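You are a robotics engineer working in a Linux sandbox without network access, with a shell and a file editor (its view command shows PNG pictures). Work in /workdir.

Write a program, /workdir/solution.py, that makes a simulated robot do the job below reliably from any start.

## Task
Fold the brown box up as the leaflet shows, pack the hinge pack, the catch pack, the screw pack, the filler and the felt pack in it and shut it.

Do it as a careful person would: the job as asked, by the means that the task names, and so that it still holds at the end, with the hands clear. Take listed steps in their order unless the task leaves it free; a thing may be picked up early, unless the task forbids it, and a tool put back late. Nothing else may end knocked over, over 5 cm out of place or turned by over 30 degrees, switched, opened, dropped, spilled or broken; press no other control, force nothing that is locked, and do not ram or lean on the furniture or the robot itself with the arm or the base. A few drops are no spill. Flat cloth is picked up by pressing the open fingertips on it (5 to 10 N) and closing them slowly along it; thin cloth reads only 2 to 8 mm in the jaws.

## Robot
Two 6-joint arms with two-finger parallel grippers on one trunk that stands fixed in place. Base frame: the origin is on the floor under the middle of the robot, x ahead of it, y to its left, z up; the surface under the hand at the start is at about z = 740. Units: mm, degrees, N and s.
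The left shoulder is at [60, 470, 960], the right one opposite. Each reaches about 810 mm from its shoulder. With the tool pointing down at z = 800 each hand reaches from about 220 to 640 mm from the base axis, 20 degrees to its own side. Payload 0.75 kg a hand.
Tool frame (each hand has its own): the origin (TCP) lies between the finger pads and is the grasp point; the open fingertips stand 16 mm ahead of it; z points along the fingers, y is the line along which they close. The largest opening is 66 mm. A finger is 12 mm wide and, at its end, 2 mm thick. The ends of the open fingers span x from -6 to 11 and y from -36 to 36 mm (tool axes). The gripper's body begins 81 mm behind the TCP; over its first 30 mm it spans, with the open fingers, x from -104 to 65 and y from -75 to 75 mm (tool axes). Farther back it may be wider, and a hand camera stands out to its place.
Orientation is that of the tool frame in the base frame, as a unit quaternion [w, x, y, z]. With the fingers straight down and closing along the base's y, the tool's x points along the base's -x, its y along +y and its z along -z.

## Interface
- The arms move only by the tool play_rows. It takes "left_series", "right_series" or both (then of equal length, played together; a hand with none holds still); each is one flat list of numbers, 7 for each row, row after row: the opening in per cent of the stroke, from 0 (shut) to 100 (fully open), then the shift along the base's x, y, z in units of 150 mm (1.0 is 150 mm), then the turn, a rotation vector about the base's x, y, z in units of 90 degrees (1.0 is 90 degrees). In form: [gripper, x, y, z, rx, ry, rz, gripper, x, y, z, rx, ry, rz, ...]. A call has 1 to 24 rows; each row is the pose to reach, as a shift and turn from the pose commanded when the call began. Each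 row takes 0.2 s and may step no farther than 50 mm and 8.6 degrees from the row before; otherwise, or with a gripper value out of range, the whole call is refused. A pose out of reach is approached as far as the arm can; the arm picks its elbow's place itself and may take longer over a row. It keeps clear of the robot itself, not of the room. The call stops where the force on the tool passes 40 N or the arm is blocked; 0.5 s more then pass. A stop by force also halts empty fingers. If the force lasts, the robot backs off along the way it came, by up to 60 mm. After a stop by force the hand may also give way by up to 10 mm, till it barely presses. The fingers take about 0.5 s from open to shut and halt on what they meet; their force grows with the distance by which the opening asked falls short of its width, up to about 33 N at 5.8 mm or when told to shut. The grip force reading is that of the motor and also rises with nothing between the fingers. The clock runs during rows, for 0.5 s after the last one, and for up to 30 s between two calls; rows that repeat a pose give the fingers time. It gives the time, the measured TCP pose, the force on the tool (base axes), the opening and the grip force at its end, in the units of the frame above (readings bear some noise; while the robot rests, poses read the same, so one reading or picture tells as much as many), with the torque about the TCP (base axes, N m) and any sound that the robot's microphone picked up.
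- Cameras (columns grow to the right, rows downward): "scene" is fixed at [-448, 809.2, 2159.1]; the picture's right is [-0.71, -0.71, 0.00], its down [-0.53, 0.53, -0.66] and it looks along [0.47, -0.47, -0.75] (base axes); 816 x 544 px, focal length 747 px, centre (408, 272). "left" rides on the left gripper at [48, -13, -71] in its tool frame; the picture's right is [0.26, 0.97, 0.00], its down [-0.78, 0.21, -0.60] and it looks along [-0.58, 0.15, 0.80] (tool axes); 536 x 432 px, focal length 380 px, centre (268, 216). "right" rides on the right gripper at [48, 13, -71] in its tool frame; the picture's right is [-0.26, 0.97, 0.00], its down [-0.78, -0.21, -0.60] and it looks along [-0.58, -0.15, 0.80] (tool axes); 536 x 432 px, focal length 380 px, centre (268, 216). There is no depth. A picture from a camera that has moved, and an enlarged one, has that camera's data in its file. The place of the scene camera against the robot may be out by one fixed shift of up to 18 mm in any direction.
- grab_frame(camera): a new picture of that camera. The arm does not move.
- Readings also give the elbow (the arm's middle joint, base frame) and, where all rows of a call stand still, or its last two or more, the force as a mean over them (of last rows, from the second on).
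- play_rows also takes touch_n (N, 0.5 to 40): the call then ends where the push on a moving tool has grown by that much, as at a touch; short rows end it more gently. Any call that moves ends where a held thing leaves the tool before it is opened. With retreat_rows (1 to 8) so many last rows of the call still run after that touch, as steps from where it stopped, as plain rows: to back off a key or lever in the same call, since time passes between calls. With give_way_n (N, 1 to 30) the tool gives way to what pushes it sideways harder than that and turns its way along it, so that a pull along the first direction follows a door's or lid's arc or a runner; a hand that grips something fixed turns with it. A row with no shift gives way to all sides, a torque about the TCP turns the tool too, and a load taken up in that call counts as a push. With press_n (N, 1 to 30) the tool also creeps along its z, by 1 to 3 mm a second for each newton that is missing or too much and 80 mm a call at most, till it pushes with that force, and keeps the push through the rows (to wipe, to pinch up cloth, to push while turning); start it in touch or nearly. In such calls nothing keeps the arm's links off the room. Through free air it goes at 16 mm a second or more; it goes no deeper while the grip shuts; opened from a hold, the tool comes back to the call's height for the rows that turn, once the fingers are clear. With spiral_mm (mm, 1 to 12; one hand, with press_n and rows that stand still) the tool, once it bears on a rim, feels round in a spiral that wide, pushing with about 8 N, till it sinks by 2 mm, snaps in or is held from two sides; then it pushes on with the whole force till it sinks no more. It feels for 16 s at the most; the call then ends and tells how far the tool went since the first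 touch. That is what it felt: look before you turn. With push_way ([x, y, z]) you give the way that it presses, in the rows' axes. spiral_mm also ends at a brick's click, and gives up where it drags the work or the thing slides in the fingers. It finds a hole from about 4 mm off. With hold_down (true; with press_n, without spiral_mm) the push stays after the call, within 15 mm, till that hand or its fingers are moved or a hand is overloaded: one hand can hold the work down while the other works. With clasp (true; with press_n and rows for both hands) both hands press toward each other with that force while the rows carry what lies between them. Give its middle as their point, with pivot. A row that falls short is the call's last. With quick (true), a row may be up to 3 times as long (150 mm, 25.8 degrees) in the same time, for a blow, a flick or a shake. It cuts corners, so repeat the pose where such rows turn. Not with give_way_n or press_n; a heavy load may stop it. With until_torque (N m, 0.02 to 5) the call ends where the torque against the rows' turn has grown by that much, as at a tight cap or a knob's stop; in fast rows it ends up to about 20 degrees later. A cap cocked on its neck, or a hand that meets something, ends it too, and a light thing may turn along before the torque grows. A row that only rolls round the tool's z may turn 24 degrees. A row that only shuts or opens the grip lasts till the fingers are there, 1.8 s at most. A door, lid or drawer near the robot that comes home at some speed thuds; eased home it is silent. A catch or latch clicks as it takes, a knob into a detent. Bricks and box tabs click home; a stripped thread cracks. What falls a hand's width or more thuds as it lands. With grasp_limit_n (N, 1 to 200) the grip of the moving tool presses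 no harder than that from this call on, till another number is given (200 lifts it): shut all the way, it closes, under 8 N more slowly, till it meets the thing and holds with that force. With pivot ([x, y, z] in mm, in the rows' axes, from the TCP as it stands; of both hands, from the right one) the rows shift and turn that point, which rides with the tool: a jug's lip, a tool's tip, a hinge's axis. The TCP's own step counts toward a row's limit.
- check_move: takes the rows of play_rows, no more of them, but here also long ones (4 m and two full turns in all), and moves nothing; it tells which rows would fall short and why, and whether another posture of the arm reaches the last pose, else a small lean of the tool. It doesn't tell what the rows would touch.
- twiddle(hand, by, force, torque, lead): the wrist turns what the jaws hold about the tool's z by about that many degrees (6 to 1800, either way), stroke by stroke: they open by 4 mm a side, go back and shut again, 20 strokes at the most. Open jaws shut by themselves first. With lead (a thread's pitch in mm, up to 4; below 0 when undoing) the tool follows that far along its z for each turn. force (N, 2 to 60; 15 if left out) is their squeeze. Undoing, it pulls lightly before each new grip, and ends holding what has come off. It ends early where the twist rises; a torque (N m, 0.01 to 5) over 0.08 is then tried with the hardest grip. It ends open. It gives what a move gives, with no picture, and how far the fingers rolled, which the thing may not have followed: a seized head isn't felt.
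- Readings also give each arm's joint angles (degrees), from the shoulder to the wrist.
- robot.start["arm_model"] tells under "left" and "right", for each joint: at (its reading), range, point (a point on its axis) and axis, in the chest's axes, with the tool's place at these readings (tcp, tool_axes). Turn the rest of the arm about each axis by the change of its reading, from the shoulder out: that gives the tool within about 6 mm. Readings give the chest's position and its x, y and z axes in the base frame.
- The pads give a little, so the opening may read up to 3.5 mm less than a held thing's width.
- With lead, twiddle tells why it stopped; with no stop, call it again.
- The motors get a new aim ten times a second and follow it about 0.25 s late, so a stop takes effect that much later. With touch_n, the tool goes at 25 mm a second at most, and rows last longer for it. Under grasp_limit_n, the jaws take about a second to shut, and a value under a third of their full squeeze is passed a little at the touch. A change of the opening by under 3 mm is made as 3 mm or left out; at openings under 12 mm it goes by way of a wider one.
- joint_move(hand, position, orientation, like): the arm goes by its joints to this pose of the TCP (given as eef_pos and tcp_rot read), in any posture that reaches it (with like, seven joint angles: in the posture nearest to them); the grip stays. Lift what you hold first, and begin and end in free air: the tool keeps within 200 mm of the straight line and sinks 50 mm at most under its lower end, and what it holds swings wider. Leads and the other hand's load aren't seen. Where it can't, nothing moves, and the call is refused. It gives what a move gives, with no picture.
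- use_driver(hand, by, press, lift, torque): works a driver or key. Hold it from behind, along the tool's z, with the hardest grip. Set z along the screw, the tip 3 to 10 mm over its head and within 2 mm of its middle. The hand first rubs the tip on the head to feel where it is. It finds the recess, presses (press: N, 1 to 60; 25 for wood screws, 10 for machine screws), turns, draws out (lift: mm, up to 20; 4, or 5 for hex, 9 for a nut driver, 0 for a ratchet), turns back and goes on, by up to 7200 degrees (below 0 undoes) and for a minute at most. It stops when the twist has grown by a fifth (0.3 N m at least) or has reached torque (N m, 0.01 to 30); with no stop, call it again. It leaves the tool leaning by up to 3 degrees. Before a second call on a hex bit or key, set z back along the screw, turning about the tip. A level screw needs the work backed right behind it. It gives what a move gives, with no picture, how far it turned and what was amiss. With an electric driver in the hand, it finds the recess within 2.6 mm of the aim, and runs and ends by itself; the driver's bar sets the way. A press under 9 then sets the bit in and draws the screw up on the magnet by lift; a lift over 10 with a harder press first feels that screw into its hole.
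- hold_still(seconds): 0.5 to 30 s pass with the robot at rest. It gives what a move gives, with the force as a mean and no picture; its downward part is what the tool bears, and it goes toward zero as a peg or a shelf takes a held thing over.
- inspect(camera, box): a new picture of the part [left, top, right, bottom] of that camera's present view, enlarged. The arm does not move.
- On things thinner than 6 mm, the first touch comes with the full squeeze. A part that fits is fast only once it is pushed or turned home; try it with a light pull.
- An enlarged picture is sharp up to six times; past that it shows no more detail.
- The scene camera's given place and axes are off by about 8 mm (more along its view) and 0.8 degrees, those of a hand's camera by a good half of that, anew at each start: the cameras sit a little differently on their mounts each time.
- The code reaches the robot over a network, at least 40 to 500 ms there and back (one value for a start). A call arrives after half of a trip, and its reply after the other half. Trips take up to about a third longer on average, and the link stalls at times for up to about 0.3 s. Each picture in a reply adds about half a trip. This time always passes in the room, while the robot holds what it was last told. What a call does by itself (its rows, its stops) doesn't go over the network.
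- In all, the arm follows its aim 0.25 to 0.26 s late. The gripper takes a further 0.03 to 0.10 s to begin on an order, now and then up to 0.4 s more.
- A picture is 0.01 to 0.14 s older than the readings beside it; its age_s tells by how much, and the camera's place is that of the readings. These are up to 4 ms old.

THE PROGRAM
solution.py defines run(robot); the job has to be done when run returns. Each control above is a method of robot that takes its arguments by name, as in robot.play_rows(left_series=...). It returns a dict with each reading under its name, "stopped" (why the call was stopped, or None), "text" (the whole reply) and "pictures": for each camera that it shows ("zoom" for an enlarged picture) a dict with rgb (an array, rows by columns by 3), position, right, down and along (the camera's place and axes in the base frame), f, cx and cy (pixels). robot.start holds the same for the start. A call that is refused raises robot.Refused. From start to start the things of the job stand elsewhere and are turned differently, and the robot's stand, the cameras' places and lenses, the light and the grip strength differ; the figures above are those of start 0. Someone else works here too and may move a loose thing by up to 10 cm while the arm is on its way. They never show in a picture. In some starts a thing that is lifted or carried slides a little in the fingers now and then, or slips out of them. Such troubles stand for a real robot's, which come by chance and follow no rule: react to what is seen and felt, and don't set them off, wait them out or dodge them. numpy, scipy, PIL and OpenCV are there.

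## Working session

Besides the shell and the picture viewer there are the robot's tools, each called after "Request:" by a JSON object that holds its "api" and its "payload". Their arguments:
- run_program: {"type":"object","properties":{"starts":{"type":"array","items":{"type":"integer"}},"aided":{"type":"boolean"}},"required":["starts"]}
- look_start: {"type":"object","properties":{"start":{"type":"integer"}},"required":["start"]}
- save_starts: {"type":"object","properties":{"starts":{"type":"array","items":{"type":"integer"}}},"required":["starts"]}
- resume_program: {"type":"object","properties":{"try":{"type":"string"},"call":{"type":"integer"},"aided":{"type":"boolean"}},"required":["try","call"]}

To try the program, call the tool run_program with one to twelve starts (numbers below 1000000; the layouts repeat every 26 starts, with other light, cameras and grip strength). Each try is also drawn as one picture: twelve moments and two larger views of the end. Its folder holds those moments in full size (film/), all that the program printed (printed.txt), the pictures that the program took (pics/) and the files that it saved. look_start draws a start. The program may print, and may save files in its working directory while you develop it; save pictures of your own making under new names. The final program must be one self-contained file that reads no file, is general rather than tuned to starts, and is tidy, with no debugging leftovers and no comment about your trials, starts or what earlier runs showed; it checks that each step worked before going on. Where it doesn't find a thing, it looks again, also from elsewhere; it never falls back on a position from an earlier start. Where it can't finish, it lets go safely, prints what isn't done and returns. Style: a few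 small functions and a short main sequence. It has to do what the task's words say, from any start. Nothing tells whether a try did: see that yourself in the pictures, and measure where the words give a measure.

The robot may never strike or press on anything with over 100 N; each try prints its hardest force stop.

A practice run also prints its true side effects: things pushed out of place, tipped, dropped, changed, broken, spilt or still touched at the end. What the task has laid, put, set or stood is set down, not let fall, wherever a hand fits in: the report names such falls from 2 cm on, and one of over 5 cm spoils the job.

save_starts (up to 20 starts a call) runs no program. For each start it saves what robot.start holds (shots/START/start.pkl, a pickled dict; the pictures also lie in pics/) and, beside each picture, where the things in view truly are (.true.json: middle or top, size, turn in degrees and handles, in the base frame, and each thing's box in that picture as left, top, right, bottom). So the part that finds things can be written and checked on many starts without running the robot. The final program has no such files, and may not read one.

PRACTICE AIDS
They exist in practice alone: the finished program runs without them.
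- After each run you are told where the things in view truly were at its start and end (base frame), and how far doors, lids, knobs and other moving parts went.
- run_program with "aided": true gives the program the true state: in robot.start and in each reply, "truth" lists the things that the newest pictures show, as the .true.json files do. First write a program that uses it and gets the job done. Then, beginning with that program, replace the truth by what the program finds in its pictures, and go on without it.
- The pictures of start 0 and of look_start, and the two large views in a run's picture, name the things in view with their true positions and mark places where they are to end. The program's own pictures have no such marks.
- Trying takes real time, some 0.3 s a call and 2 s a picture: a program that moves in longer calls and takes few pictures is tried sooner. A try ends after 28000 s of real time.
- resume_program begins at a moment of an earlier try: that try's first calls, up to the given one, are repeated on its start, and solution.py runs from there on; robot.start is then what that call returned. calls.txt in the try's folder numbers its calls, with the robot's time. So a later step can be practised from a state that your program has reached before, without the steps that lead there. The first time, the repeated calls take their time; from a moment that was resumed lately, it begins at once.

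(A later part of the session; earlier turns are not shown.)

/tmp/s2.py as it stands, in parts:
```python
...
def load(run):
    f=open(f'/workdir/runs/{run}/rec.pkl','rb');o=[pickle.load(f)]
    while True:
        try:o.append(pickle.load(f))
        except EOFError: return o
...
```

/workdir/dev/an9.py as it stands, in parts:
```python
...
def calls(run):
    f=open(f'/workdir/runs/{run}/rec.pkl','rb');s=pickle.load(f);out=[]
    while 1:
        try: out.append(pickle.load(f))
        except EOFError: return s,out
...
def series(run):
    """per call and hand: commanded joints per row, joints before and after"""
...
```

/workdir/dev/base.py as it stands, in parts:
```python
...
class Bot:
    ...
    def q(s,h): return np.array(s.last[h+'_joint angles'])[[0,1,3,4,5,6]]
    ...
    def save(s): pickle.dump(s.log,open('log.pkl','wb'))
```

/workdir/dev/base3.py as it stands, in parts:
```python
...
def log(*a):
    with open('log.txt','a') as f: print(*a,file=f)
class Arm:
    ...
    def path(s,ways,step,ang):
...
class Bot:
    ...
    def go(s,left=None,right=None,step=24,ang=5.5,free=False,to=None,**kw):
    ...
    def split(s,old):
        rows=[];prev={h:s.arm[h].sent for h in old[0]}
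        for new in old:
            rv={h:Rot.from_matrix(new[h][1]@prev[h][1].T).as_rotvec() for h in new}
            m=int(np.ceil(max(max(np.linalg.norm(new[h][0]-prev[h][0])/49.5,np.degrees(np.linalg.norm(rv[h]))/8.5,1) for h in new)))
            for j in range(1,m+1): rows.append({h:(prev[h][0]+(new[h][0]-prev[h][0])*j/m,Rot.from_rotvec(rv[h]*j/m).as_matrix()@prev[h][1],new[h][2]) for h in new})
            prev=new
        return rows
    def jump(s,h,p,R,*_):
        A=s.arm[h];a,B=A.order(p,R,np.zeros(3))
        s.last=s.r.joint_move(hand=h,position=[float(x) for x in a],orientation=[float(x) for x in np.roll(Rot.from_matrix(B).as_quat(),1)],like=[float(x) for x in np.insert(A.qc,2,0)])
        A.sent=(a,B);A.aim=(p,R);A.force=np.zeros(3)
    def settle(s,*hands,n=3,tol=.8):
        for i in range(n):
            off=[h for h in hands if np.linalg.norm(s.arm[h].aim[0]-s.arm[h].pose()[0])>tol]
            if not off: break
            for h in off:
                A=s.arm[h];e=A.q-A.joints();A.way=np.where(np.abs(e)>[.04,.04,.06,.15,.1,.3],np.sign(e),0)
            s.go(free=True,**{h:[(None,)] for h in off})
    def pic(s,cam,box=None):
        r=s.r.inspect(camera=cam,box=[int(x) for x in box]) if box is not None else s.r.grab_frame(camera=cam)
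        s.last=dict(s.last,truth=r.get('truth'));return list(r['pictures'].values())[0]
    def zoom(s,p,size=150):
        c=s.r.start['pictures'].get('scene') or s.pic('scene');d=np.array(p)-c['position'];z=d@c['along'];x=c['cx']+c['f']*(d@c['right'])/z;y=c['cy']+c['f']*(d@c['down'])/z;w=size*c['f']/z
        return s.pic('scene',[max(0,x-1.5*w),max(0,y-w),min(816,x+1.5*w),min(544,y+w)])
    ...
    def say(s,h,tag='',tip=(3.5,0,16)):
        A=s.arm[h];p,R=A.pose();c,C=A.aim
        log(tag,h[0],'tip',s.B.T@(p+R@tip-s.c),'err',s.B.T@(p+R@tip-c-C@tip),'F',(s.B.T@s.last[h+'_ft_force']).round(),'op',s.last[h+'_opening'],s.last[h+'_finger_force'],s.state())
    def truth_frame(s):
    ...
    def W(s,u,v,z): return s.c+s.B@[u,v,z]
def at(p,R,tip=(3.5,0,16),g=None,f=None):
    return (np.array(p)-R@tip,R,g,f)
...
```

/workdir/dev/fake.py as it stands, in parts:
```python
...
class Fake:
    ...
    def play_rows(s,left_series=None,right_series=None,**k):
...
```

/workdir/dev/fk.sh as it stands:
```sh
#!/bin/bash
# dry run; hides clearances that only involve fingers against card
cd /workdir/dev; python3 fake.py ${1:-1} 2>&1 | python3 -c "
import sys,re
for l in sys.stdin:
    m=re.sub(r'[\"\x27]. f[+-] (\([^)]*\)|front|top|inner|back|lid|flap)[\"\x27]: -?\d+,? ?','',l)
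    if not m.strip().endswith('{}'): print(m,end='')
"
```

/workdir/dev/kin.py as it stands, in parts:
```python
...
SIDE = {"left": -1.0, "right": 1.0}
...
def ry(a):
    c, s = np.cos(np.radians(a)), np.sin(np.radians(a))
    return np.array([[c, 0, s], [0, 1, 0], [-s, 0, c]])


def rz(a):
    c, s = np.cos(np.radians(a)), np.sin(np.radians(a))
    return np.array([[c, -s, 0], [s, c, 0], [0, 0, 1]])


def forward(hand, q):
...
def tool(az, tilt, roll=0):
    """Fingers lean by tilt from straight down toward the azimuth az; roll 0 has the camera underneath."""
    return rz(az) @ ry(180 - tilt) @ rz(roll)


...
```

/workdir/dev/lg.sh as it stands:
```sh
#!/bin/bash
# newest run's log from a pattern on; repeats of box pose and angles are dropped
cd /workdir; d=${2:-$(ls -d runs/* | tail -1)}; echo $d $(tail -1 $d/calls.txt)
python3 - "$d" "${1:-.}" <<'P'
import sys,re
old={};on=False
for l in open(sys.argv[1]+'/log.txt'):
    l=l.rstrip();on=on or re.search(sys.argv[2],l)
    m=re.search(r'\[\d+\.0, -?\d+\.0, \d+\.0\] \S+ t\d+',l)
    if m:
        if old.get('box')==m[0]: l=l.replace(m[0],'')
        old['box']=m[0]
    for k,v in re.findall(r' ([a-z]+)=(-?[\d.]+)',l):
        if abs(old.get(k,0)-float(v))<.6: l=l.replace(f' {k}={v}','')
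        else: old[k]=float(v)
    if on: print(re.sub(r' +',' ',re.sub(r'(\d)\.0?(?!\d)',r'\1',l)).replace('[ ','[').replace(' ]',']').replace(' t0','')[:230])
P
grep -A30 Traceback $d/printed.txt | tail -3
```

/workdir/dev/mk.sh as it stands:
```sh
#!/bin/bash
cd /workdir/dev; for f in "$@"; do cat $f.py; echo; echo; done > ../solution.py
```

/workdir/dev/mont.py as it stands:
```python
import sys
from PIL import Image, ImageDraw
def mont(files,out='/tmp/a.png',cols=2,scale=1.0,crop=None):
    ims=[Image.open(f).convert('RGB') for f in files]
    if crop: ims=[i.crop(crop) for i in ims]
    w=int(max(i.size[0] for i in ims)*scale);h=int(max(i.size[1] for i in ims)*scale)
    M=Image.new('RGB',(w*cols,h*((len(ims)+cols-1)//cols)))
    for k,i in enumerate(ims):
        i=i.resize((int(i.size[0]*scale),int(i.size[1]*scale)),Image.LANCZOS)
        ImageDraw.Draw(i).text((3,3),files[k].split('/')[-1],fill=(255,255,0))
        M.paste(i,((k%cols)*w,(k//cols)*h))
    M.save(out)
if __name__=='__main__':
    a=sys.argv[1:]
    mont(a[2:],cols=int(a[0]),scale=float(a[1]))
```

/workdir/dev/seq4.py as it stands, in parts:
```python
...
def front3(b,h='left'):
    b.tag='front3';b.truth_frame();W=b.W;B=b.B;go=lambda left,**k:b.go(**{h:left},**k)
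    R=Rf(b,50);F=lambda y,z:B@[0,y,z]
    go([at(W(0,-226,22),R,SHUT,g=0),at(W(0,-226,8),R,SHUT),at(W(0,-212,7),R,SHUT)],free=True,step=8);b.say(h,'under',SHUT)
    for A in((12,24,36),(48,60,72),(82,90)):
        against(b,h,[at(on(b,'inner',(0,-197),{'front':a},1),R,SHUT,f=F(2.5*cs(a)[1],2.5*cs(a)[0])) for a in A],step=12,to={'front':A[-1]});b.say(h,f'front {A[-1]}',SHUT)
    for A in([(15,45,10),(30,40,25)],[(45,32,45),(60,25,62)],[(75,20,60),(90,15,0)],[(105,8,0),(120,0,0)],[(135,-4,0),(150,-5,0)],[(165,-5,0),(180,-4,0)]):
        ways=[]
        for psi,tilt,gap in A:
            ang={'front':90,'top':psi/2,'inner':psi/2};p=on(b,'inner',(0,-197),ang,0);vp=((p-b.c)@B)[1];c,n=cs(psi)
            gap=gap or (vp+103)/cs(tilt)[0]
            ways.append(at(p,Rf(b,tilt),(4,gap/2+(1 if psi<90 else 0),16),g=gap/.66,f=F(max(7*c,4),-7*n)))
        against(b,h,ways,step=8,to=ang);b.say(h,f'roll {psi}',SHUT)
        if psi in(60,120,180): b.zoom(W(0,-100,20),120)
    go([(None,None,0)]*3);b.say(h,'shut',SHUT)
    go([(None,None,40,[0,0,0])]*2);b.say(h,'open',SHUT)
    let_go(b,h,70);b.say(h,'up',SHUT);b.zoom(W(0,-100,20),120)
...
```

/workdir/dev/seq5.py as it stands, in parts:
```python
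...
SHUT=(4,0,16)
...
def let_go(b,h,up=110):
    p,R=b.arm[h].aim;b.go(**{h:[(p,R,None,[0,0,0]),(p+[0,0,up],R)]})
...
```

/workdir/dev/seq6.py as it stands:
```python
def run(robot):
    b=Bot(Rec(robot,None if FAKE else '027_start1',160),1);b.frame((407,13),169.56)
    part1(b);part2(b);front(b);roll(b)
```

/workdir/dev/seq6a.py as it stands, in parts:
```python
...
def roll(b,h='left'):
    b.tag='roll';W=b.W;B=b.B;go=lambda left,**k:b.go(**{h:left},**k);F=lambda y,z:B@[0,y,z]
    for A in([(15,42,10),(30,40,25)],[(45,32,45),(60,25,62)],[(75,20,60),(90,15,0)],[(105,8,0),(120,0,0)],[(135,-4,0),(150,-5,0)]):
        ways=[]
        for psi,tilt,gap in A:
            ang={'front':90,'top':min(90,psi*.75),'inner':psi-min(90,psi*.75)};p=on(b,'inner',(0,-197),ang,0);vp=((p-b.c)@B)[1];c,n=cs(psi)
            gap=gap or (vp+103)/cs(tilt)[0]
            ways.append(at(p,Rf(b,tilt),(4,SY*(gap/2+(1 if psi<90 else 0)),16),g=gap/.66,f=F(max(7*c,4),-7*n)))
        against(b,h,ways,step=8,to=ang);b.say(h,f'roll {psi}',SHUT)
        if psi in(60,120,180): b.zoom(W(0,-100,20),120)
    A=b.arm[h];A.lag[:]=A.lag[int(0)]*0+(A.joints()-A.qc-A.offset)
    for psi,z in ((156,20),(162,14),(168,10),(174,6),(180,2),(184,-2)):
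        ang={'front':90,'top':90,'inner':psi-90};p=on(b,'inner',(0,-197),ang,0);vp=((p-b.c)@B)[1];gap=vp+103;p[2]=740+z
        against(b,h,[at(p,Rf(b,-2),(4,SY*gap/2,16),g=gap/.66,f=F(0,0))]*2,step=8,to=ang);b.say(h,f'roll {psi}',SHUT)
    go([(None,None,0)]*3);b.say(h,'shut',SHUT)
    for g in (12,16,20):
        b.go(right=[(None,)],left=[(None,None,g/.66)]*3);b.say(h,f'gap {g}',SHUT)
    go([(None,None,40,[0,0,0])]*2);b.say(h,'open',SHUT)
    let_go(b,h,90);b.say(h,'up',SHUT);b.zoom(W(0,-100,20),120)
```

View /tmp/a.png

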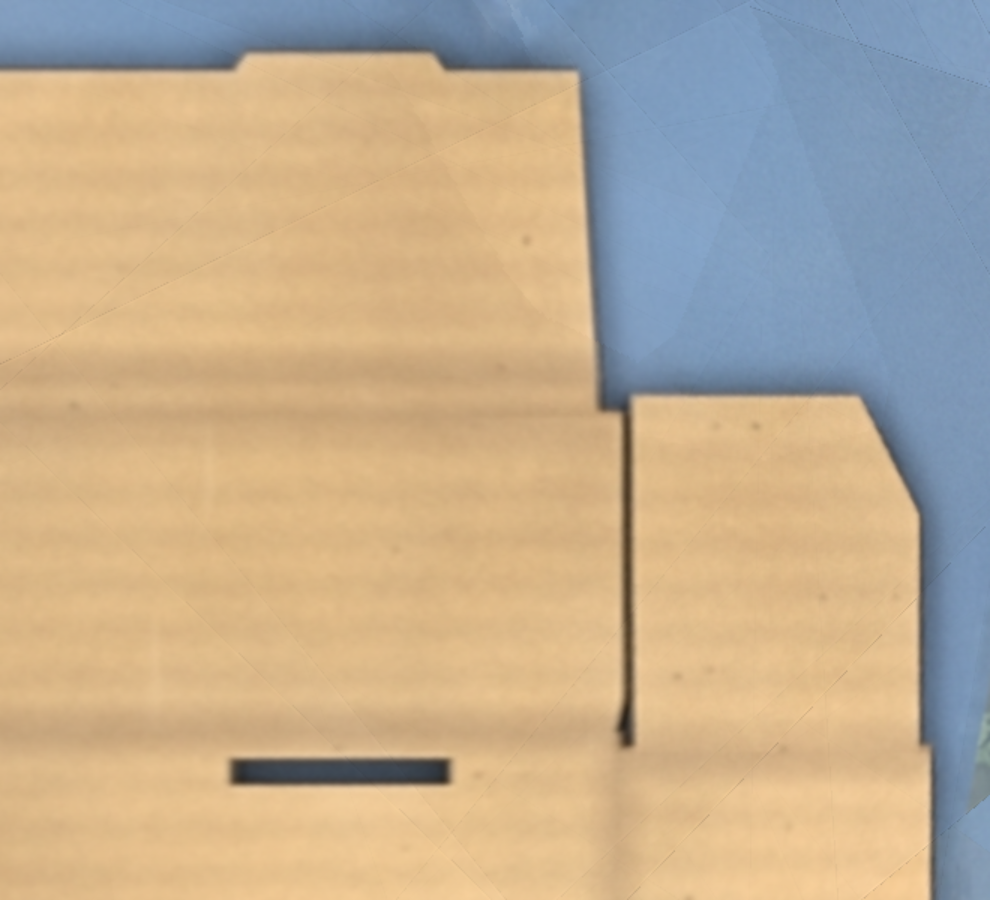

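```bash
cd /workdir/dev; cp seq6a.py seq6b.py; python3 - <<'P'
s=open('seq6a.py').read()
s=s.replace("[(135,-4,0),(150,-5,0)]):","[(135,-4,0),(150,-5,0)],[(165,-5,0),(180,-4,0)]):")
i=s.index("    A=b.arm[h];A.lag[:]")
s=s[:i]+'''    def raw(dz,g,n=3,**k):
        r=b.last=b.r.play_rows(left_series=[g,0,0,dz/150,0,0,0]*n,right_series=[0,0,0,0,0,0,0]*n,**k);b.say(h,f'raw {dz} {g} {k} {r["stopped"]}',SHUT)
        log([l for l in r['text'].split('\\n') if not l.startswith(('clock','left','right','chest'))])
    raw(0,0,5,grasp_limit_n=15)
    for i in range(6): raw(-9,0)
    b.zoom(W(0,-100,20),120)
    raw(30,0);raw(0,30,4,grasp_limit_n=200);raw(45,30);raw(45,30)
    b.zoom(W(0,-100,20),120)
'''
open('seq6a.py','w').write(s)
P
sed -i "s/'027_start1',160/'027_start1',164/" seq6.py;./mk.sh kin box base3 rec seq5 seq6a seq6; ./fk.sh | tail -1| cut -c1-250
```

```text
fake ok 325.2000000000002 155
```

Request:
{"api": "resume_program", "payload": {"try": "027_start1", "call": 164, "aided": true}}

```text
start 1: the program ran to its end; ended at 350 s after 13 calls; force stops 0; side effects: fit box is still touched; picture: runs/032_start1/film.png
truly, at the start (base frame, mm): brown box middle [407.0, 13.0, 741.0], turned 170.0 degrees; hinge pack middle [354.0, 287.0, 750.0], turned 129.0 degrees; brown box inside top [407.0, 12.0, 743.0], turned 170.0 degrees; catch pack middle [364.0, -473.0, 750.0], turned -135.0 degrees; screw pack middle [477.0, 304.0, 750.0], turned -156.0 degrees; filler middle [455.0, -459.0, 750.0], turned 169.0 degrees; felt pack middle [325.0, -393.0, 749.0], turned 177.0 degrees; brown box lid middle [361.0, -234.0, 741.0], turned to 0.0 degrees (shut 90.0, open 0.0); brown box right side middle [281.0, 37.0, 741.0], turned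 to 0.0 degrees (shut 90.0, open 0.0); brown box right lid wing middle [245.0, -216.0, 741.0], turned to 0.0 degrees (shut 90.0, open 0.0); brown box right front ear middle [304.0, 162.0, 741.0], turned to -0.0 degrees (shut 90.0, open 0.0); brown box back wall middle [384.0, -113.0, 741.0], turned to -0.0 degrees (shut 90.0, open 0.0); brown box lid flap middle [340.0, -350.0, 741.0], turned to 0.0 degrees (shut 90.0, open 0.0); brown box left lid wing middle [477.0, -259.0, 741.0], turned to 0.0 degrees (shut 90.0, open 0.0); brown box right back ear middle [258.0, -89.0, 741.0], turned to 0.0 degrees (shut 90.0, open 0.0); brown box front wall middle [430.0, 139.0, 741.0], turned to -0.0 degrees (shut 90.0, open 0.0)
truly, at the end (base frame, mm): brown box middle [417.0, -2.0, 741.0], turned 176.0 degrees; hinge pack middle [354.0, 287.0, 750.0], turned 129.0 degrees; brown box inside top [417.0, -4.0, 743.0], turned 176.0 degrees; catch pack middle [364.0, -473.0, 750.0], turned -135.0 degrees; screw pack middle [477.0, 304.0, 750.0], turned -156.0 degrees; filler middle [455.0, -459.0, 750.0], turned 169.0 degrees; felt pack middle [328.0, -409.0, 749.0], turned 176.0 degrees; brown box inner wall middle [425.0, 107.0, 798.0], turned to 66.4 degrees (shut 90.0, open 0.0); brown box wall top middle [427.0, 132.0, 787.0], turned to 43.2 degrees (shut 90.0, open 0.0); brown box back wall middle [407.0, -130.0, 742.0], turned to 0.1 degrees (shut 90.0, open 0.0); brown box front wall middle [426.0, 116.0, 762.0], turned to 51.8 degrees (shut 90.0, open 0.0); brown box left back ear middle [483.0, -106.0, 769.0], turned to 87.8 degrees (shut 90.0, open 0.0); brown box right back ear middle [337.0, -97.0, 769.0], turned to 85.5 degrees (shut 90.0, open 0.0); brown box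 right front ear middle [352.0, 104.0, 769.0], turned to 86.0 degrees (shut 90.0, open 0.0); brown box left side middle [519.0, -10.0, 768.0], turned to 87.6 degrees (shut 90.0, open 0.0); brown box right side middle [315.0, 6.0, 768.0], turned to 88.3 degrees (shut 90.0, open 0.0)
truly, parts that move: brown box lid turns from 90 (shut) to 0 (open) degrees: 0 at the start, 0 to 0 on the way, 0 at the end; brown box right side turns from 90 (shut) to 0 (open) degrees: 0 at the start, 0 to 88.3 on the way, 88.3 at the end; brown box right lid wing turns from 90 (shut) to 0 (open) degrees: 0 at the start, 0 to 0 on the way, 0 at the end; brown box right front ear turns from 90 (shut) to 0 (open) degrees: -0 at the start, -0 to 90 on the way, 86 at the end; brown box back wall turns from 90 (shut) to 0 (open) degrees: -0 at the start, -0 to 0.4 on the way, 0.1 at the end; brown box lid flap turns from 90 (shut) to 0 (open) degrees: 0 at the start, 0 to 0 on the way, 0 at the end; brown box left lid wing turns from 90 (shut) to 0 (open) degrees: 0 at the start, 0 to 0 on the way, 0 at the end; brown box right back ear turns from 90 (shut) to 0 (open) degrees: 0 at the start, 0 to 85.5 on the way, 85.5 at the end
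```

```bash
cd /workdir; dev/lg.sh 'roll 180' | grep -v '^\[\]'
```

```text
runs/032_start1 177 349.7 s inspect
roll 180 l tip [-2.2 -96.8 27.7] err [-2.2 1.5 8.5] F [2 -4 -3] op 8.4 29.6 [417, -1, 742] 176 iw=110.9 wt=69.1 fw=90.4
raw 0 0 {'grasp_limit_n': 15} None l tip [-2.6 -96.6 28.4] err [-2.6 1.7 9.1] F [-1 -2 0] op 8.6 16.5 rs=88.3
raw -9 0 {} None l tip [-4 -95.9 28] err [-4 2.4 8.7] F [0 -4 0] op 8.6 17.1 [418, -2, 742] 175
raw -9 0 {} None l tip [-7.1 -95.1 26.9] err [-7.1 3.2 7.6] F [2 -7 6] op 8.6 16.8 [420, -3, 741] 175 iw=111.6 wt=68.3
raw -9 0 {} None l tip [-7.9 -94.5 27] err [-7.9 3.7 7.7] F [6 -11 16] op 8.6 18 [420, -4, 741] 174
raw -9 0 {} None l tip [-10.9 -93.1 26] err [-10.9 5.2 6.7] F [9 -12 19] op 8.8 16.7 [421, -5, 741] 174
raw -9 0 {} None l tip [-13.8 -93.1 20.6] err [-13.8 5.1 1.4] F [6 -13 19] op 8.8 15.1 
raw -9 0 {} None l tip [-16.1 -92.9 14.2] err [-16.1 5.3 -5] F [5 -12 21] op 9 15.1 
raw 30 0 {} None l tip [-9.4 -95.6 14.1] err [-9.4 2.7 -5.1] F [-3 -3 0] op 8.6 14.9 [418, -3, 741] 175 wt=69
raw 0 30 {'grasp_limit_n': 200} None l tip [-5 -90.7 14.2] err [-5 7.5 -5] F [-0 -2 1] op 20.2 1.8 iw=101.3 fw=88.9 wt=65.2
raw 45 30 {} None l tip [0 -92 47] err [0 6.3 27.8] F [-1 1 -5] op 17.4 4.8 [417, -2, 741] 176 wt=54.6 iw=91.3 fw=90.4
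raw 45 30 {} None l tip [-3.6 -91.4 90.7] err [-3.6 6.8 71.4] F [0 0 -2] op 20.4 0.1 iw=66.4 wt=43.2 fw=51.8 rfe=86 ls=87.6
```

```bash
cd /workdir/dev; python3 - <<'P'
s=open('seq6a.py').read()
i=s.index("    raw(0,0,5,grasp")
s=s[:i]+'''    raw(-8,0,5,grasp_limit_n=13)
    b.tag='press';b.truth_frame();let_go(b,'right',80)
    R=tool(22,45,-90);t=(4,0,16);U=74
    b.go(right=[at(W(U+10,20,120),R,t)]);b.jump('right',*at(W(U+10,0,120),R,t));b.pic('scene');b.truth_frame()
    b.go(right=[at(W(U+15,-80,100),R,t),at(W(U,-97,68),R,t)],free=True);b.settle('right');b.say('right','over',t)
    b.go(right=[at(W(U,-97,58),R,t,f=[0,0,-3])],step=4);b.say('right','on',t)
    for fz in (10,18,26,34,42):
        b.go(right=[(None,None,None,[0,0,-fz])]*2);b.say('right',f'down {fz}',t)
    b.zoom(W(40,-100,40),80)
    raw(0,0,4,grasp_limit_n=200);raw(0,20);raw(0,30)
    b.zoom(W(40,-100,40),80)
    let_go(b,'right',50);b.say(h,'up',SHUT);raw(45,30);raw(45,30);b.zoom(W(0,-100,20),120)
'''
open('seq6a.py','w').write(s)
P
./mk.sh kin box base3 rec seq5 seq6a seq6; ./fk.sh | grep -A4 press| cut -c1-250
```

```text
148 press {'hands': 5}
149 press {'hands': 6}
158 press {'hands': -4}
fake ok 340.70000000000016 161
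```

Request:
{"api": "resume_program", "payload": {"try": "027_start1", "call": 164, "aided": true}}

```text
start 1: the program ran to its end; ended at 364 s after 24 calls; force stops 0; side effects: fit box roll is still touched; picture: runs/033_start1/film.png
truly, at the start (base frame, mm): brown box middle [407.0, 13.0, 741.0], turned 170.0 degrees; hinge pack middle [354.0, 287.0, 750.0], turned 129.0 degrees; brown box inside top [407.0, 12.0, 743.0], turned 170.0 degrees; catch pack middle [364.0, -473.0, 750.0], turned -135.0 degrees; screw pack middle [477.0, 304.0, 750.0], turned -156.0 degrees; filler middle [455.0, -459.0, 750.0], turned 169.0 degrees; felt pack middle [325.0, -393.0, 749.0], turned 177.0 degrees; brown box lid middle [361.0, -234.0, 741.0], turned to 0.0 degrees (shut 90.0, open 0.0); brown box right side middle [281.0, 37.0, 741.0], turned to 0.0 degrees (shut 90.0, open 0.0); brown box right lid wing middle [245.0, -216.0, 741.0], turned to 0.0 degrees (shut 90.0, open 0.0); brown box right front ear middle [304.0, 162.0, 741.0], turned to -0.0 degrees (shut 90.0, open 0.0); brown box back wall middle [384.0, -113.0, 741.0], turned to -0.0 degrees (shut 90.0, open 0.0); brown box lid flap middle [340.0, -350.0, 741.0], turned to 0.0 degrees (shut 90.0, open 0.0); brown box left lid wing middle [477.0, -259.0, 741.0], turned to 0.0 degrees (shut 90.0, open 0.0); brown box right back ear middle [258.0, -89.0, 741.0], turned to 0.0 degrees (shut 90.0, open 0.0); brown box front wall middle [430.0, 139.0, 741.0], turned to -0.0 degrees (shut 90.0, open 0.0)
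truly, at the end (base frame, mm): brown box middle [402.0, -7.0, 772.0], turned 175.0 degrees; hinge pack middle [354.0, 287.0, 750.0], turned 129.0 degrees; catch pack middle [364.0, -473.0, 750.0], turned -135.0 degrees; screw pack middle [477.0, 304.0, 750.0], turned -156.0 degrees; filler middle [455.0, -459.0, 750.0], turned 169.0 degrees; felt pack middle [327.0, -415.0, 749.0], turned 175.0 degrees; brown box wall top middle [423.0, 90.0, 823.0], turned to 87.2 degrees (shut 90.0, open 0.0); brown box right front ear middle [347.0, 97.0, 815.0], turned to 89.6 degrees (shut 90.0, open 0.0); brown box inner wall middle [417.0, 87.0, 798.0], turned to 92.0 degrees (shut 90.0, open 0.0); brown box front wall middle [417.0, 94.0, 797.0], turned to 89.5 degrees (shut 90.0, open 0.0); brown box right side middle [309.0, 2.0, 822.0], turned to 89.2 degrees (shut 90.0, open 0.0); brown box left side middle [507.0, -17.0, 774.0], turned to 89.2 degrees (shut 90.0, open 0.0); brown box left back ear middle [469.0, -113.0, 783.0], turned to 87.8 degrees (shut 90.0, open 0.0); brown box back wall middle [390.0, -135.0, 774.0], turned to -0.1 degrees (shut 90.0, open 0.0); leaflet middle [770.0, 34.0, 873.0], turned -78.0 degrees; brown box right lid wing middle [264.0, -250.0, 802.0], turned to 0.2 degrees (shut 90.0, open 0.0)
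truly, parts that move: brown box lid turns from 90 (shut) to 0 (open) degrees: 0 at the start, 0 to 0 on the way, 0 at the end; brown box right side turns from 90 (shut) to 0 (open) degrees: 0 at the start, 0 to 89.2 on the way, 89.2 at the end; brown box right lid wing turns from 90 (shut) to 0 (open) degrees: 0 at the start, 0 to 0.2 on the way, 0.2 at the end; brown box right front ear turns from 90 (shut) to 0 (open) degrees: -0 at the start, -0 to 90 on the way, 89.6 at the end; brown box back wall turns from 90 (shut) to 0 (open) degrees: -0 at the start, -0.4 to 0.4 on the way, -0.1 at the end; brown box lid flap turns from 90 (shut) to 0 (open) degrees: 0 at the start, 0 to 0 on the way, 0 at the end; brown box left lid wing turns from 90 (shut) to 0 (open) degrees: 0 at the start, 0 to 0 on the way, 0 at the end; brown box right back ear turns from 90 (shut) to 0 (open) degrees: 0 at the start, 0 to 85.5 on the way, 85.5 at the end
```

```bash
cd /workdir; dev/lg.sh 'roll 180' | grep -v '^\[\]';cd $(ls -d runs/* | tail -1)/pics; python3 /workdir/dev/mont.py 3 .6 $(ls *zoom.png | tail -3)
```

```text
runs/033_start1 188 364.2 s inspect
roll 180 l tip [-2.2 -96.8 27.7] err [-2.2 1.5 8.5] F [2 -4 -3] op 8.4 29.6 [417, -1, 742] 176 iw=110.9 wt=69.1 fw=90.4
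raw -8 0 {'grasp_limit_n': 13} None l tip [-4 -96 27.6] err [-4 2.3 8.3] F [-1 -4 0] op 8.6 14.1 [418, -2, 742] 175 rs=88.3
over r tip [75.5 -95.9 65.5] err [1.5 1.1 -2.5] F [-1 -4 -1] op 0 25.4 [417, -7, 742] 176 iw=111.8 wt=68.2
on r tip [75.7 -96.3 59.3] err [1.7 0.7 1.3] F [1 4 8] op 0 25.6 [418, -7, 743] 175 t1
down 10 r tip [75.4 -96.3 59.2] err [1.4 0.7 1.2] F [1 5 13] op 0 25.5 
down 18 r tip [75.2 -96.5 59.1] err [1.2 0.5 1.1] F [-0 2 19] op 0 25.6 
down 26 r tip [75 -96.7 58.8] err [1 0.3 0.8] F [-0 2 24] op 0 25.6 [418, -7, 744] 176 t1 iw=110.6 wt=69.5
down 34 r tip [74.8 -96.4 58.4] err [0.8 0.6 0.4] F [-0 1 28] op 0 25.6 [418, -7, 743] 176 t1 iw=107.9 wt=72.3
down 42 r tip [74.7 -95.6 57.7] err [0.7 1.4 -0.3] F [-1 3 30] op 0 25.8 [418, -6, 743] 176 t1 iw=101.8 wt=78.6
raw 0 0 {'grasp_limit_n': 200} None l tip [3.4 -99.4 28] err [-3.4 6.2 8.8] F [1 -2 -2] op 8.4 32.9 iw=100.9 wt=79.5
['heard: click, click']
raw 0 20 {} None l tip [3.6 -98.6 28.2] err [-3.1 7 8.9] F [1 -1 -1] op 13.4 0.1 [418, -6, 742] 176 wt=84.7 iw=94.5 rs=89
raw 0 30 {} None l tip [3.3 -98.4 28.7] err [-3.4 7.2 9.4] F [1 -2 -0] op 19.3 0.2 wt=89.5 iw=89.7 ls=89.2
up l tip [4.2 -96.6 29.5] err [-2.5 9 10.2] F [0 0 1] op 19.3 0.2 [403, -10, 769] 175 t13 fw=89.5 iw=91.2 wt=88
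raw 45 30 {} None l tip [5.6 -99.1 61.2] err [-1.1 6.5 42] F [0 1 -2] op 19.3 0.1 [402, -8, 772] 175 t13 wt=87.2 iw=92
raw 45 30 {} None l tip [2.6 -97.7 105.6] err [-4.1 7.9 86.4] F [0 -0 -2] op 19.3 0.1 [402, -7, 772] 175 t14
```

View /tmp/a.png

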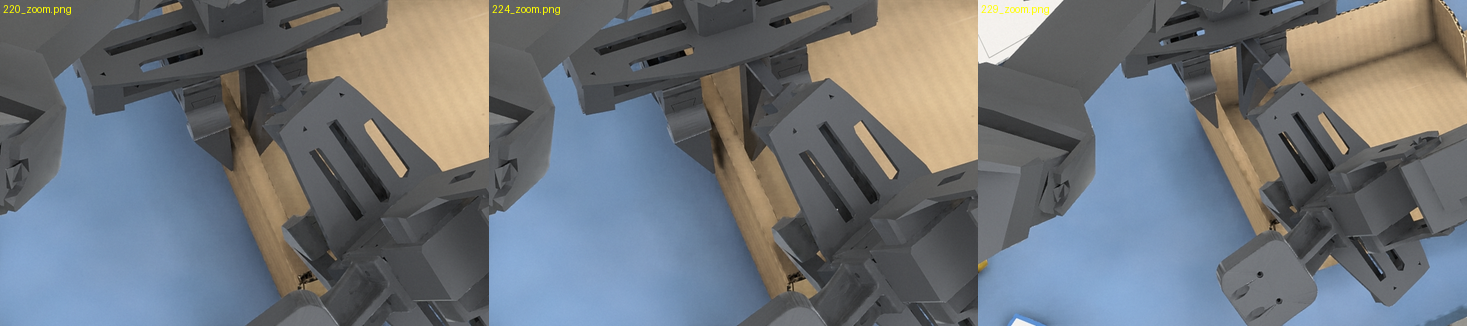

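```bash
cd /workdir/runs/033_start1; ls . film; python3 - <<'P'
import sys;sys.path.insert(0,'/workdir/dev')
from an9 import *
s,C=calls('033_start1')
for i,(n,k,r) in enumerate(C[174:],175):
    if 'right_opening' in r: print(i,n,r['right_eef_pos'],r['right_opening'],r['right_finger_force'],r['right_ft_force'],r['right_torque'])
P
python3 -c "
import cv2;a=cv2.imread('film.png');print(a.shape);cv2.imwrite('/tmp/a.png',a[-a.shape[0]*2//5:])"
```

```text
.:
calls.txt
film
film.png
log.txt
pics
printed.txt
rec.pkl
solution.py

film:
00_331s.png
01_331s.png
02_342s.png
03_342s.png
04_342s.png
05_342s.png
06_362s.png
07_362s.png
08_362s.png
09_362s.png
10_364s.png
11_364s.png
175 play_rows [345.4, 89.7, 811.0] 0.0 25.5 [-1.5, -4.4, 13.4] [-0.05, -0.09, -0.1]
176 play_rows [345.6, 89.8, 810.9] 0.0 25.6 [0.3, -1.8, 19.3] [-0.05, -0.17, -0.14]
177 play_rows [345.8, 90.0, 810.5] 0.0 25.6 [-0.1, -1.8, 24.3] [-0.05, -0.2, -0.17]
178 play_rows [346.0, 89.7, 810.1] 0.0 25.6 [0.2, -1.4, 27.5] [0.05, -0.32, 0.07]
179 play_rows [346.1, 88.9, 809.5] 0.0 25.8 [0.8, -2.6, 30.1] [0.1, -0.35, 0.11]
181 play_rows [346.1, 88.8, 809.4] 0.0 26.0 [0.5, -3.0, 33.5] [0.13, -0.35, 0.11]
182 play_rows [345.8, 88.4, 808.5] 0.0 26.7 [-0.5, -2.1, 29.5] [0.09, -0.37, 0.07]
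183 play_rows [345.7, 88.3, 808.1] 0.0 26.8 [-0.1, -3.5, 32.6] [0.2, -0.3, 0.08]
185 play_rows [345.1, 87.6, 848.8] 0.0 26.4 [0.3, -0.4, -3.4] [0.13, 0.04, 0.15]
186 play_rows [344.7, 89.2, 853.1] 0.0 26.9 [-0.2, 0.9, -2.2] [0.1, -0.04, 0.05]
187 play_rows [344.8, 89.4, 853.9] 0.0 26.9 [0.2, 0.1, -2.2] [0.09, -0.01, 0.05]
(1000, 1280, 3)
```

View /tmp/a.png

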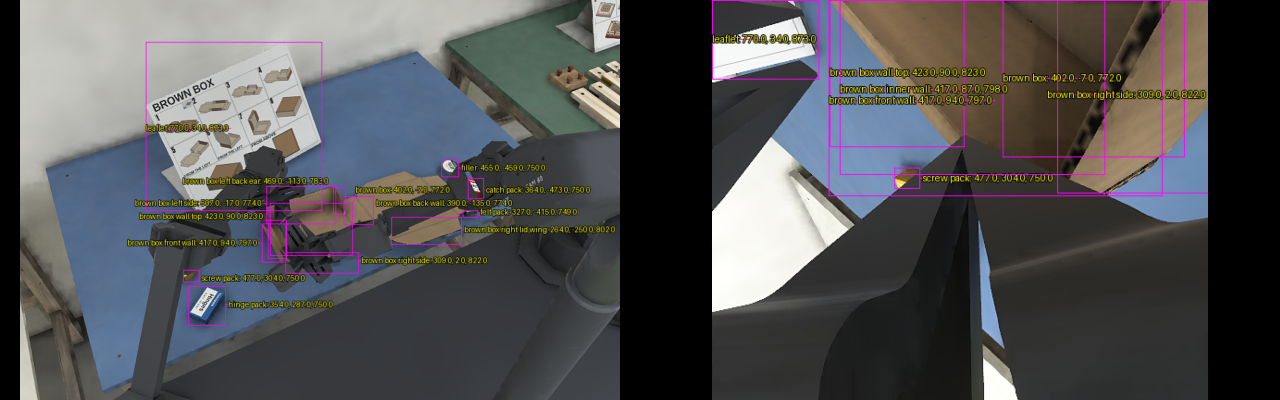

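```bash
cd /workdir
ls runs/*/rec.pkl | wc -l; cd dev; cat > an10.py <<'P'
from an9 import *
import glob,os
def grav(h,q):
    """gravity torque on each joint from unit loads: upper arm, forearm, hand"""
    s=SIDE[h];up=rz(s*q[0])@ry(q[1]);fo=up@ry(q[2]);R=fo@rz(s*q[3])@ry(q[4]);R6=R@rz(s*q[5])
    e=up@[60,0,300];w=e+300*fo[:,2];ms=[(e*.6,.8),(e+(w-e)*.6,.9),(w+R6@[-8,0,75],.95)]
    ax=[None,up[:,1],up[:,1],s*fo[:,2],R[:,1],s*R[:,2]];org=[None,0*e,e,w,w,w];t=np.zeros(6)
    for j in range(1,6):
        for p,m in ms[min(j-1,2):]: t[j]+=np.cross(p-org[j],[0,0,-9.81*m])@ax[j]/1000
    return t
if __name__=='__main__':
    rows=[];seen=set()
    for f in sorted(glob.glob('/workdir/runs/*/rec.pkl')):
        run=f.split('/')[-2];bad=set()
        for d in series(run):
            h=d['h']
            if d['n']=='joint_move' and d['cmd'] is not None and np.abs(d['q']-d['q0']).max()>1: bad.discard(h)
            if d['stop']: bad|={'left','right'}
            key=(h,d['t'],tuple(d['q']))
            if key in seen or h in bad or not d['moved'] or len(d['cmd'])<3 or forward(h,d['q'])[0][2]<775 or np.linalg.norm(d['F'])>6: continue
            seen.add(key);c=d['cmd'];g=grav(h,d['q'])
            for j in range(6):
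                v=np.diff(c[-3:,j])
                if (v>.1).all() and c[-1,j]-c[:,j].min()>3.5 or (v<-.1).all() and c[:,j].max()-c[-1,j]>3.5: rows.append((int(run[:3]),int(run.split('start')[1]),SIDE[h],j,np.sign(v[-1]),abs(v[-1]),g[j],d['q'][j]-c[-1,j]))
    D=np.array(rows);np.save('/tmp/lag.npy',D)
    for st in np.unique(D[:,1]):
      for s in(-1,1):
        for j in range(6):
            for w in(-1,1):
                X=D[(D[:,1]==st)&(D[:,2]==s)&(D[:,3]==j)&(D[:,4]==w)]
                if len(X)<6: continue
                A=np.c_[np.ones(len(X)),X[:,6],X[:,5]];k=np.ones(len(X),bool)
                for it in range(4): x=np.linalg.lstsq(A[k],X[k,7],rcond=None)[0];r=X[:,7]-A@x;k=abs(r)<max(3*np.median(abs(r)),.05)
                print(int(st),int(s),j,int(w),len(X),'coef',x,'mad %.2f raw %.2f'%(np.median(abs(r)),np.median(abs(X[:,7]-np.median(X[:,7])))),'g',X[:,6].min().round(2),X[:,6].max().round(2))
P
python3 an10.py
```

```text
21
1 -1 0 -1 14 coef [-0.04  0.    0.02] mad 0.19 raw 0.08 g 0.0 0.0
1 -1 0 1 21 coef [-0.15  0.   -0.09] mad 0.13 raw 0.11 g 0.0 0.0
1 -1 1 -1 47 coef [-0.4   0.31  0.11] mad 0.35 raw 0.35 g 5.65 11.04
1 -1 1 1 42 coef [-0.51  0.09 -0.07] mad 0.08 raw 0.17 g 6.25 10.76
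1 -1 2 -1 25 coef [0.11 0.15 0.07] mad 0.17 raw 0.11 g 2.93 4.37
1 -1 2 1 24 coef [-0.47  0.16 -0.22] mad 0.14 raw 0.15 g 2.83 4.14
1 -1 3 -1 48 coef [-0.09  0.38  0.08] mad 0.20 raw 0.23 g -0.5 -0.01
1 -1 3 1 59 coef [-0.1   0.59 -0.12] mad 0.31 raw 0.34 g -0.44 -0.07
1 -1 4 -1 41 coef [0.16 0.34 0.11] mad 0.12 raw 0.14 g -0.22 0.21
1 -1 4 1 37 coef [-0.09 -0.74 -0.08] mad 0.17 raw 0.19 g -0.12 0.31
1 -1 5 -1 55 coef [0.05 1.5  0.06] mad 0.27 raw 0.27 g -0.05 0.06
1 -1 5 1 59 coef [-0.02 -0.34 -0.05] mad 0.19 raw 0.20 g -0.06 0.05
1 1 0 -1 20 coef [0.15 0.   0.03] mad 0.03 raw 0.06 g 0.0 0.0
1 1 0 1 17 coef [-0.42  0.   -0.02] mad 0.20 raw 0.11 g 0.0 0.0
1 1 1 -1 41 coef [0.4  0.25 0.  ] mad 0.11 raw 0.32 g 5.84 10.74
1 1 1 1 34 coef [-0.79  0.12 -0.06] mad 0.08 raw 0.13 g 6.71 10.74
1 1 2 -1 35 coef [ 1.26 -0.13  0.06] mad 0.10 raw 0.14 g 2.92 4.45
1 1 2 1 18 coef [-0.22 -0.01  0.  ] mad 0.16 raw 0.15 g 2.98 4.0
1 1 3 -1 32 coef [0.51 1.32 0.07] mad 0.21 raw 0.22 g -0.4 -0.09
1 1 3 1 18 coef [-0.21  0.67 -0.06] mad 0.20 raw 0.29 g -0.33 0.33
1 1 4 -1 17 coef [ 0.23 -0.18  0.06] mad 0.11 raw 0.16 g -0.04 0.28
1 1 4 1 46 coef [-0.15  1.16 -0.11] mad 0.16 raw 0.18 g -0.02 0.3
1 1 5 -1 22 coef [-0.    1.65  0.08] mad 0.30 raw 0.31 g -0.05 0.01
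1 1 5 1 40 coef [-0.69 21.79  0.06] mad 0.22 raw 0.20 g -0.0 0.01
```

```bash
cd /workdir/dev; python3 - <<'P'
import numpy as np
np.set_printoptions(suppress=True,precision=2,linewidth=200)
D=np.load('/tmp/lag.npy');print(np.unique(D[:,0],return_counts=True))
for j in (1,2):
  for s in(-1,1):
    for w in(-1,1):
        X=D[(D[:,3]==j)&(D[:,2]==s)&(D[:,4]==w)&(D[:,0]>=17)];X=X[np.argsort(X[:,6])]
        print(j,s,w,' '.join(f'{g:.1f}:{e:.1f}' for g,e in X[::max(1,len(X)//18),6:8]))
for j in (0,3,4,5):
  for s in(-1,1):
    print(j,s,[np.percentile(D[(D[:,3]==j)&(D[:,2]==s)&(D[:,4]==w)&(D[:,0]>=17),7],[15,50,85]) for w in(-1,1)])
P
```

```text
(array([13., 15., 16., 17., 18., 19., 20., 21., 22., 23., 24., 25., 26., 33.]), array([ 35,  91,  37,  25,  55,  51,  50,  76,  10,   6, 159, 199,  11,   7]))
1 -1 -1 5.7:0.9 6.8:2.2 7.0:2.3 7.1:1.4 7.2:2.4 7.3:2.4 7.4:1.3 7.5:1.4 7.6:2.4 7.8:1.2 7.9:2.4 7.9:2.5 8.0:1.5 8.4:2.8 8.8:2.7 9.1:3.0 9.3:2.1 9.7:2.6 9.8:2.8 10.3:2.8 11.0:3.3
1 -1 1 6.4:-0.1 6.9:0.1 7.1:-0.9 7.1:-0.1 7.2:-0.1 7.6:0.0 7.7:-1.1 7.8:-1.3 7.9:0.2 8.0:0.3 8.0:0.2 8.1:0.3 8.4:-0.9 8.6:-1.1 9.1:0.2 9.1:0.2 9.2:0.3 9.2:0.3 9.3:0.4 9.6:-0.9 9.6:0.2 9.9:0.3 10.6:0.4 10.8:-0.1
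1 1 -1 5.8:1.9 6.0:1.1 6.2:1.0 6.3:2.0 7.0:2.0 7.2:1.6 7.2:2.2 7.3:2.2 7.4:1.4 7.6:2.3 7.8:2.4 7.9:1.6 8.7:2.4 8.7:2.5 8.8:2.6 8.8:2.4 9.2:2.5 9.2:2.8 9.3:2.2 9.3:2.6 9.4:2.6 9.4:2.7 9.4:2.1 9.5:2.2 9.7:2.9 9.7:3.0 9.7:2.6 9.8:2.9 10.2:3.0 10.2:2.8 10.2:3.0 10.3:3.3 10.7:2.6 10.7:3.2
1 1 1 6.7:-0.1 6.9:-0.0 7.0:-1.0 7.5:-0.1 7.6:0.2 7.7:-0.8 8.1:0.1 8.2:-0.9 9.2:0.1 9.3:0.4 9.3:-0.3 9.4:0.2 9.5:0.4 9.6:0.2 9.6:0.2 9.6:0.2 9.6:0.3 9.6:0.3 9.7:0.4 9.8:0.3 9.8:0.5 9.8:0.4 10.2:0.5 10.2:0.3 10.2:0.3 10.4:0.4 10.7:-0.0
2 -1 -1 2.9:0.2 2.9:0.8 3.0:0.9 3.0:0.7 3.1:0.9 3.1:0.7 3.2:0.5 3.2:0.8 3.2:0.8 3.2:0.4 3.3:0.5 3.4:0.8 3.4:0.5 3.5:0.9 3.5:0.8 3.7:0.9 3.7:0.9 3.8:0.8 3.9:0.7 4.0:0.7 4.4:1.7
2 -1 1 3.0:-0.5 3.0:-0.0 3.1:-0.8 3.1:-0.3 3.1:-0.3 3.1:-0.1 3.2:0.0 3.2:0.0 3.2:-0.2 3.2:-0.2 3.3:-0.4 3.4:-0.8 3.4:-0.9 3.4:-0.1 3.9:0.2 4.0:0.1 4.1:-0.3
2 1 -1 2.9:1.1 3.0:1.0 3.1:0.8 3.2:1.0 3.2:0.8 3.2:1.0 3.2:1.0 3.4:1.0 3.8:1.0 3.8:0.9 3.8:0.7 3.8:0.7 3.8:0.7 3.8:0.5 3.9:0.9 3.9:0.6 4.0:1.1 4.1:0.9 4.1:0.7 4.2:0.8 4.2:1.5 4.2:0.8 4.2:1.1 4.2:1.2 4.2:1.4 4.3:0.7 4.3:0.7 4.3:0.7 4.4:1.0
2 1 1 3.0:-0.1 3.1:-0.3 3.3:-0.5 3.3:-0.5 3.3:-0.2 3.6:-0.1 3.8:-0.2 3.8:-0.2 3.8:-0.3 3.8:0.0 3.8:-0.6 3.9:-0.4 3.9:-0.4 3.9:-0.3 4.0:-0.1
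0 -1 [array([-0.44,  0.1 ,  0.16]), array([-0.73, -0.24, -0.11])]
0 1 [array([-0.05,  0.15,  0.23]), array([-0.78, -0.47, -0.23])]
3 -1 [array([-0.34,  0.07,  0.34]), array([-1.03, -0.53, -0.19])]
3 1 [array([-0.07,  0.25,  0.86]), array([-0.61, -0.26,  0.41])]
4 -1 [array([0.15, 0.35, 1.94]), array([-0.44, -0.23,  1.85])]
4 1 [array([0.15, 0.31, 1.46]), array([-0.34, -0.1 ,  0.73])]
5 -1 [array([-0.09,  0.13,  0.53]), array([-0.45, -0.13,  0.12])]
5 1 [array([-0.39,  0.1 ,  0.48]), array([-1.08, -0.52, -0.24])]
```

```bash
cd /workdir/dev; python3 - <<'P'
s=open('seq6a.py').read()
i=s.index("    let_go(b,'right',50);b.say(h,'up',SHUT)")
s=s[:i]+'''    raw(0,0,4,grasp_limit_n=15)
    b.go(right=[(None,None,None,[0,0,0])]*2);b.say('right','unloaded',t)
    p=b.arm['right'].aim[0];b.go(right=[(p+[0,0,12],)]*2);b.say('right','up12',t)
    b.go(right=[(None,None,30)]*3);b.say('right','opened',t)
    let_go(b,'right',50);b.say('right','up',t)
    b.go(right=[at(W(60,60,130),R,t)])
    raw(0,45,4,grasp_limit_n=200);raw(45,45);raw(45,45);b.say(h,'up',SHUT);b.zoom(W(0,-100,20),120)
'''
open('seq6a.py','w').write(s)
P
sed -i "s/'027_start1',164/'033_start1',184/" seq6.py;./mk.sh kin box base3 rec seq5 seq6a seq6; ./fk.sh | tail -1| cut -c1-250
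```

```text
fake ok 349.30000000000024 167
```

Request:
{"api": "resume_program", "payload": {"try": "033_start1", "call": 184, "aided": true}}

```text
start 1: the program ran to its end; ended at 376 s after 10 calls; force stops 0; side effects: none; picture: runs/034_start1/film.png
truly, at the start (base frame, mm): brown box middle [407.0, 13.0, 741.0], turned 170.0 degrees; hinge pack middle [354.0, 287.0, 750.0], turned 129.0 degrees; brown box inside top [407.0, 12.0, 743.0], turned 170.0 degrees; catch pack middle [364.0, -473.0, 750.0], turned -135.0 degrees; screw pack middle [477.0, 304.0, 750.0], turned -156.0 degrees; filler middle [455.0, -459.0, 750.0], turned 169.0 degrees; felt pack middle [325.0, -393.0, 749.0], turned 177.0 degrees; brown box lid middle [361.0, -234.0, 741.0], turned to 0.0 degrees (shut 90.0, open 0.0); brown box right side middle [281.0, 37.0, 741.0], turned to 0.0 degrees (shut 90.0, open 0.0); brown box right lid wing middle [245.0, -216.0, 741.0], turned to 0.0 degrees (shut 90.0, open 0.0); brown box right front ear middle [304.0, 162.0, 741.0], turned to -0.0 degrees (shut 90.0, open 0.0); brown box back wall middle [384.0, -113.0, 741.0], turned to -0.0 degrees (shut 90.0, open 0.0); brown box lid flap middle [340.0, -350.0, 741.0], turned to 0.0 degrees (shut 90.0, open 0.0); brown box left lid wing middle [477.0, -259.0, 741.0], turned to 0.0 degrees (shut 90.0, open 0.0); brown box right back ear middle [258.0, -89.0, 741.0], turned to 0.0 degrees (shut 90.0, open 0.0); brown box front wall middle [430.0, 139.0, 741.0], turned to -0.0 degrees (shut 90.0, open 0.0)
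truly, at the end (base frame, mm): brown box middle [419.0, -12.0, 741.0], turned 176.0 degrees; hinge pack middle [354.0, 287.0, 750.0], turned 129.0 degrees; brown box inside top [419.0, -14.0, 743.0], turned 176.0 degrees; catch pack middle [364.0, -474.0, 750.0], turned -135.0 degrees; screw pack middle [477.0, 304.0, 750.0], turned -156.0 degrees; filler middle [455.0, -459.0, 750.0], turned 169.0 degrees; felt pack middle [326.0, -435.0, 749.0], turned 179.0 degrees; brown box wall top middle [425.0, 86.0, 795.0], turned to 88.6 degrees (shut 90.0, open 0.0); brown box inner wall middle [425.0, 82.0, 769.0], turned to 90.6 degrees (shut 90.0, open 0.0); brown box front wall middle [425.0, 89.0, 768.0], turned to 89.5 degrees (shut 90.0, open 0.0); brown box right front ear middle [353.0, 90.0, 768.0], turned to 89.6 degrees (shut 90.0, open 0.0); brown box right side middle [317.0, -6.0, 768.0], turned to 89.3 degrees (shut 90.0, open 0.0); brown box left side middle [521.0, -19.0, 768.0], turned to 89.3 degrees (shut 90.0, open 0.0); brown box back wall middle [411.0, -140.0, 741.0], turned to -0.0 degrees (shut 90.0, open 0.0); brown box left back ear middle [485.0, -116.0, 768.0], turned to 87.8 degrees (shut 90.0, open 0.0); brown box right lid wing middle [285.0, -259.0, 742.0], turned to 0.2 degrees (shut 90.0, open 0.0)
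truly, parts that move: brown box lid turns from 90 (shut) to 0 (open) degrees: 0 at the start, -0.1 to 0 on the way, 0 at the end; brown box right side turns from 90 (shut) to 0 (open) degrees: 0 at the start, 0 to 89.3 on the way, 89.3 at the end; brown box right lid wing turns from 90 (shut) to 0 (open) degrees: 0 at the start, 0 to 0.2 on the way, 0.2 at the end; brown box right front ear turns from 90 (shut) to 0 (open) degrees: -0 at the start, -0 to 90 on the way, 89.6 at the end; brown box back wall turns from 90 (shut) to 0 (open) degrees: -0 at the start, -0.4 to 0.5 on the way, -0 at the end; brown box lid flap turns from 90 (shut) to 0 (open) degrees: 0 at the start, 0 to 0 on the way, 0 at the end; brown box left lid wing turns from 90 (shut) to 0 (open) degrees: 0 at the start, 0 to 0.1 on the way, 0.1 at the end; brown box right back ear turns from 90 (shut) to 0 (open) degrees: 0 at the start, 0 to 85.5 on the way, 85.4 at the end
```

```bash
cd /workdir; dev/lg.sh 'raw 0 30' | grep -v '^\[\]'
```

```text
runs/034_start1 194 375.6 s inspect
raw 0 30 {} None l tip [3.3 -98.4 28.7] err [-3.4 7.2 9.4] F [1 -2 -0] op 19.3 0.2 wt=89.5 iw=89.7 ls=89.2
raw 0 0 {'grasp_limit_n': 15} None l tip [3 -99 29.3] err [-3.7 6.6 10.1] F [0 -2 0] op 8.8 16.4 [418, -7, 742] 176 iw=90.5
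unloaded r tip [75.6 -95.8 55.9] err [1.6 1.2 -2.1] F [0 7 4] op 0 26.4 [418, -7, 741] 176
up12 r tip [76.1 -93.5 60.7] err [2.1 3.5 -9.3] F [-1 -2 -3] op 0 25.8 [417, -7, 742] 176
opened r tip [75.1 -93.7 65.3] err [1.1 3.3 -4.7] F [-0 -0 -1] op 19.9 0 [417, -8, 742] 176
up r tip [74.7 -95.8 113.5] err [0.7 1.2 -6.5] F [1 1 -2] op 19.9 0.1 
raw 0 45 {'grasp_limit_n': 200} None l tip [3 -94.7 31.3] err [-3.7 10.9 12.1] F [-2 3 -1] op 29.8 0.1 [419, -12, 741] 176 wt=88.6 fw=89.5
raw 45 45 {} None l tip [6.1 -98.2 62.3] err [-0.6 7.4 43.1] F [0 1 -2] op 29.8 0 
raw 45 45 {} None l tip [3.4 -96.9 107.9] err [-3.3 8.7 88.7] F [1 0 -2] op 29.8 0.1 
up l tip [3.4 -96.9 107.9] err [-3.3 8.7 88.7] F [1 0 -2] op 29.8 0.1 
```

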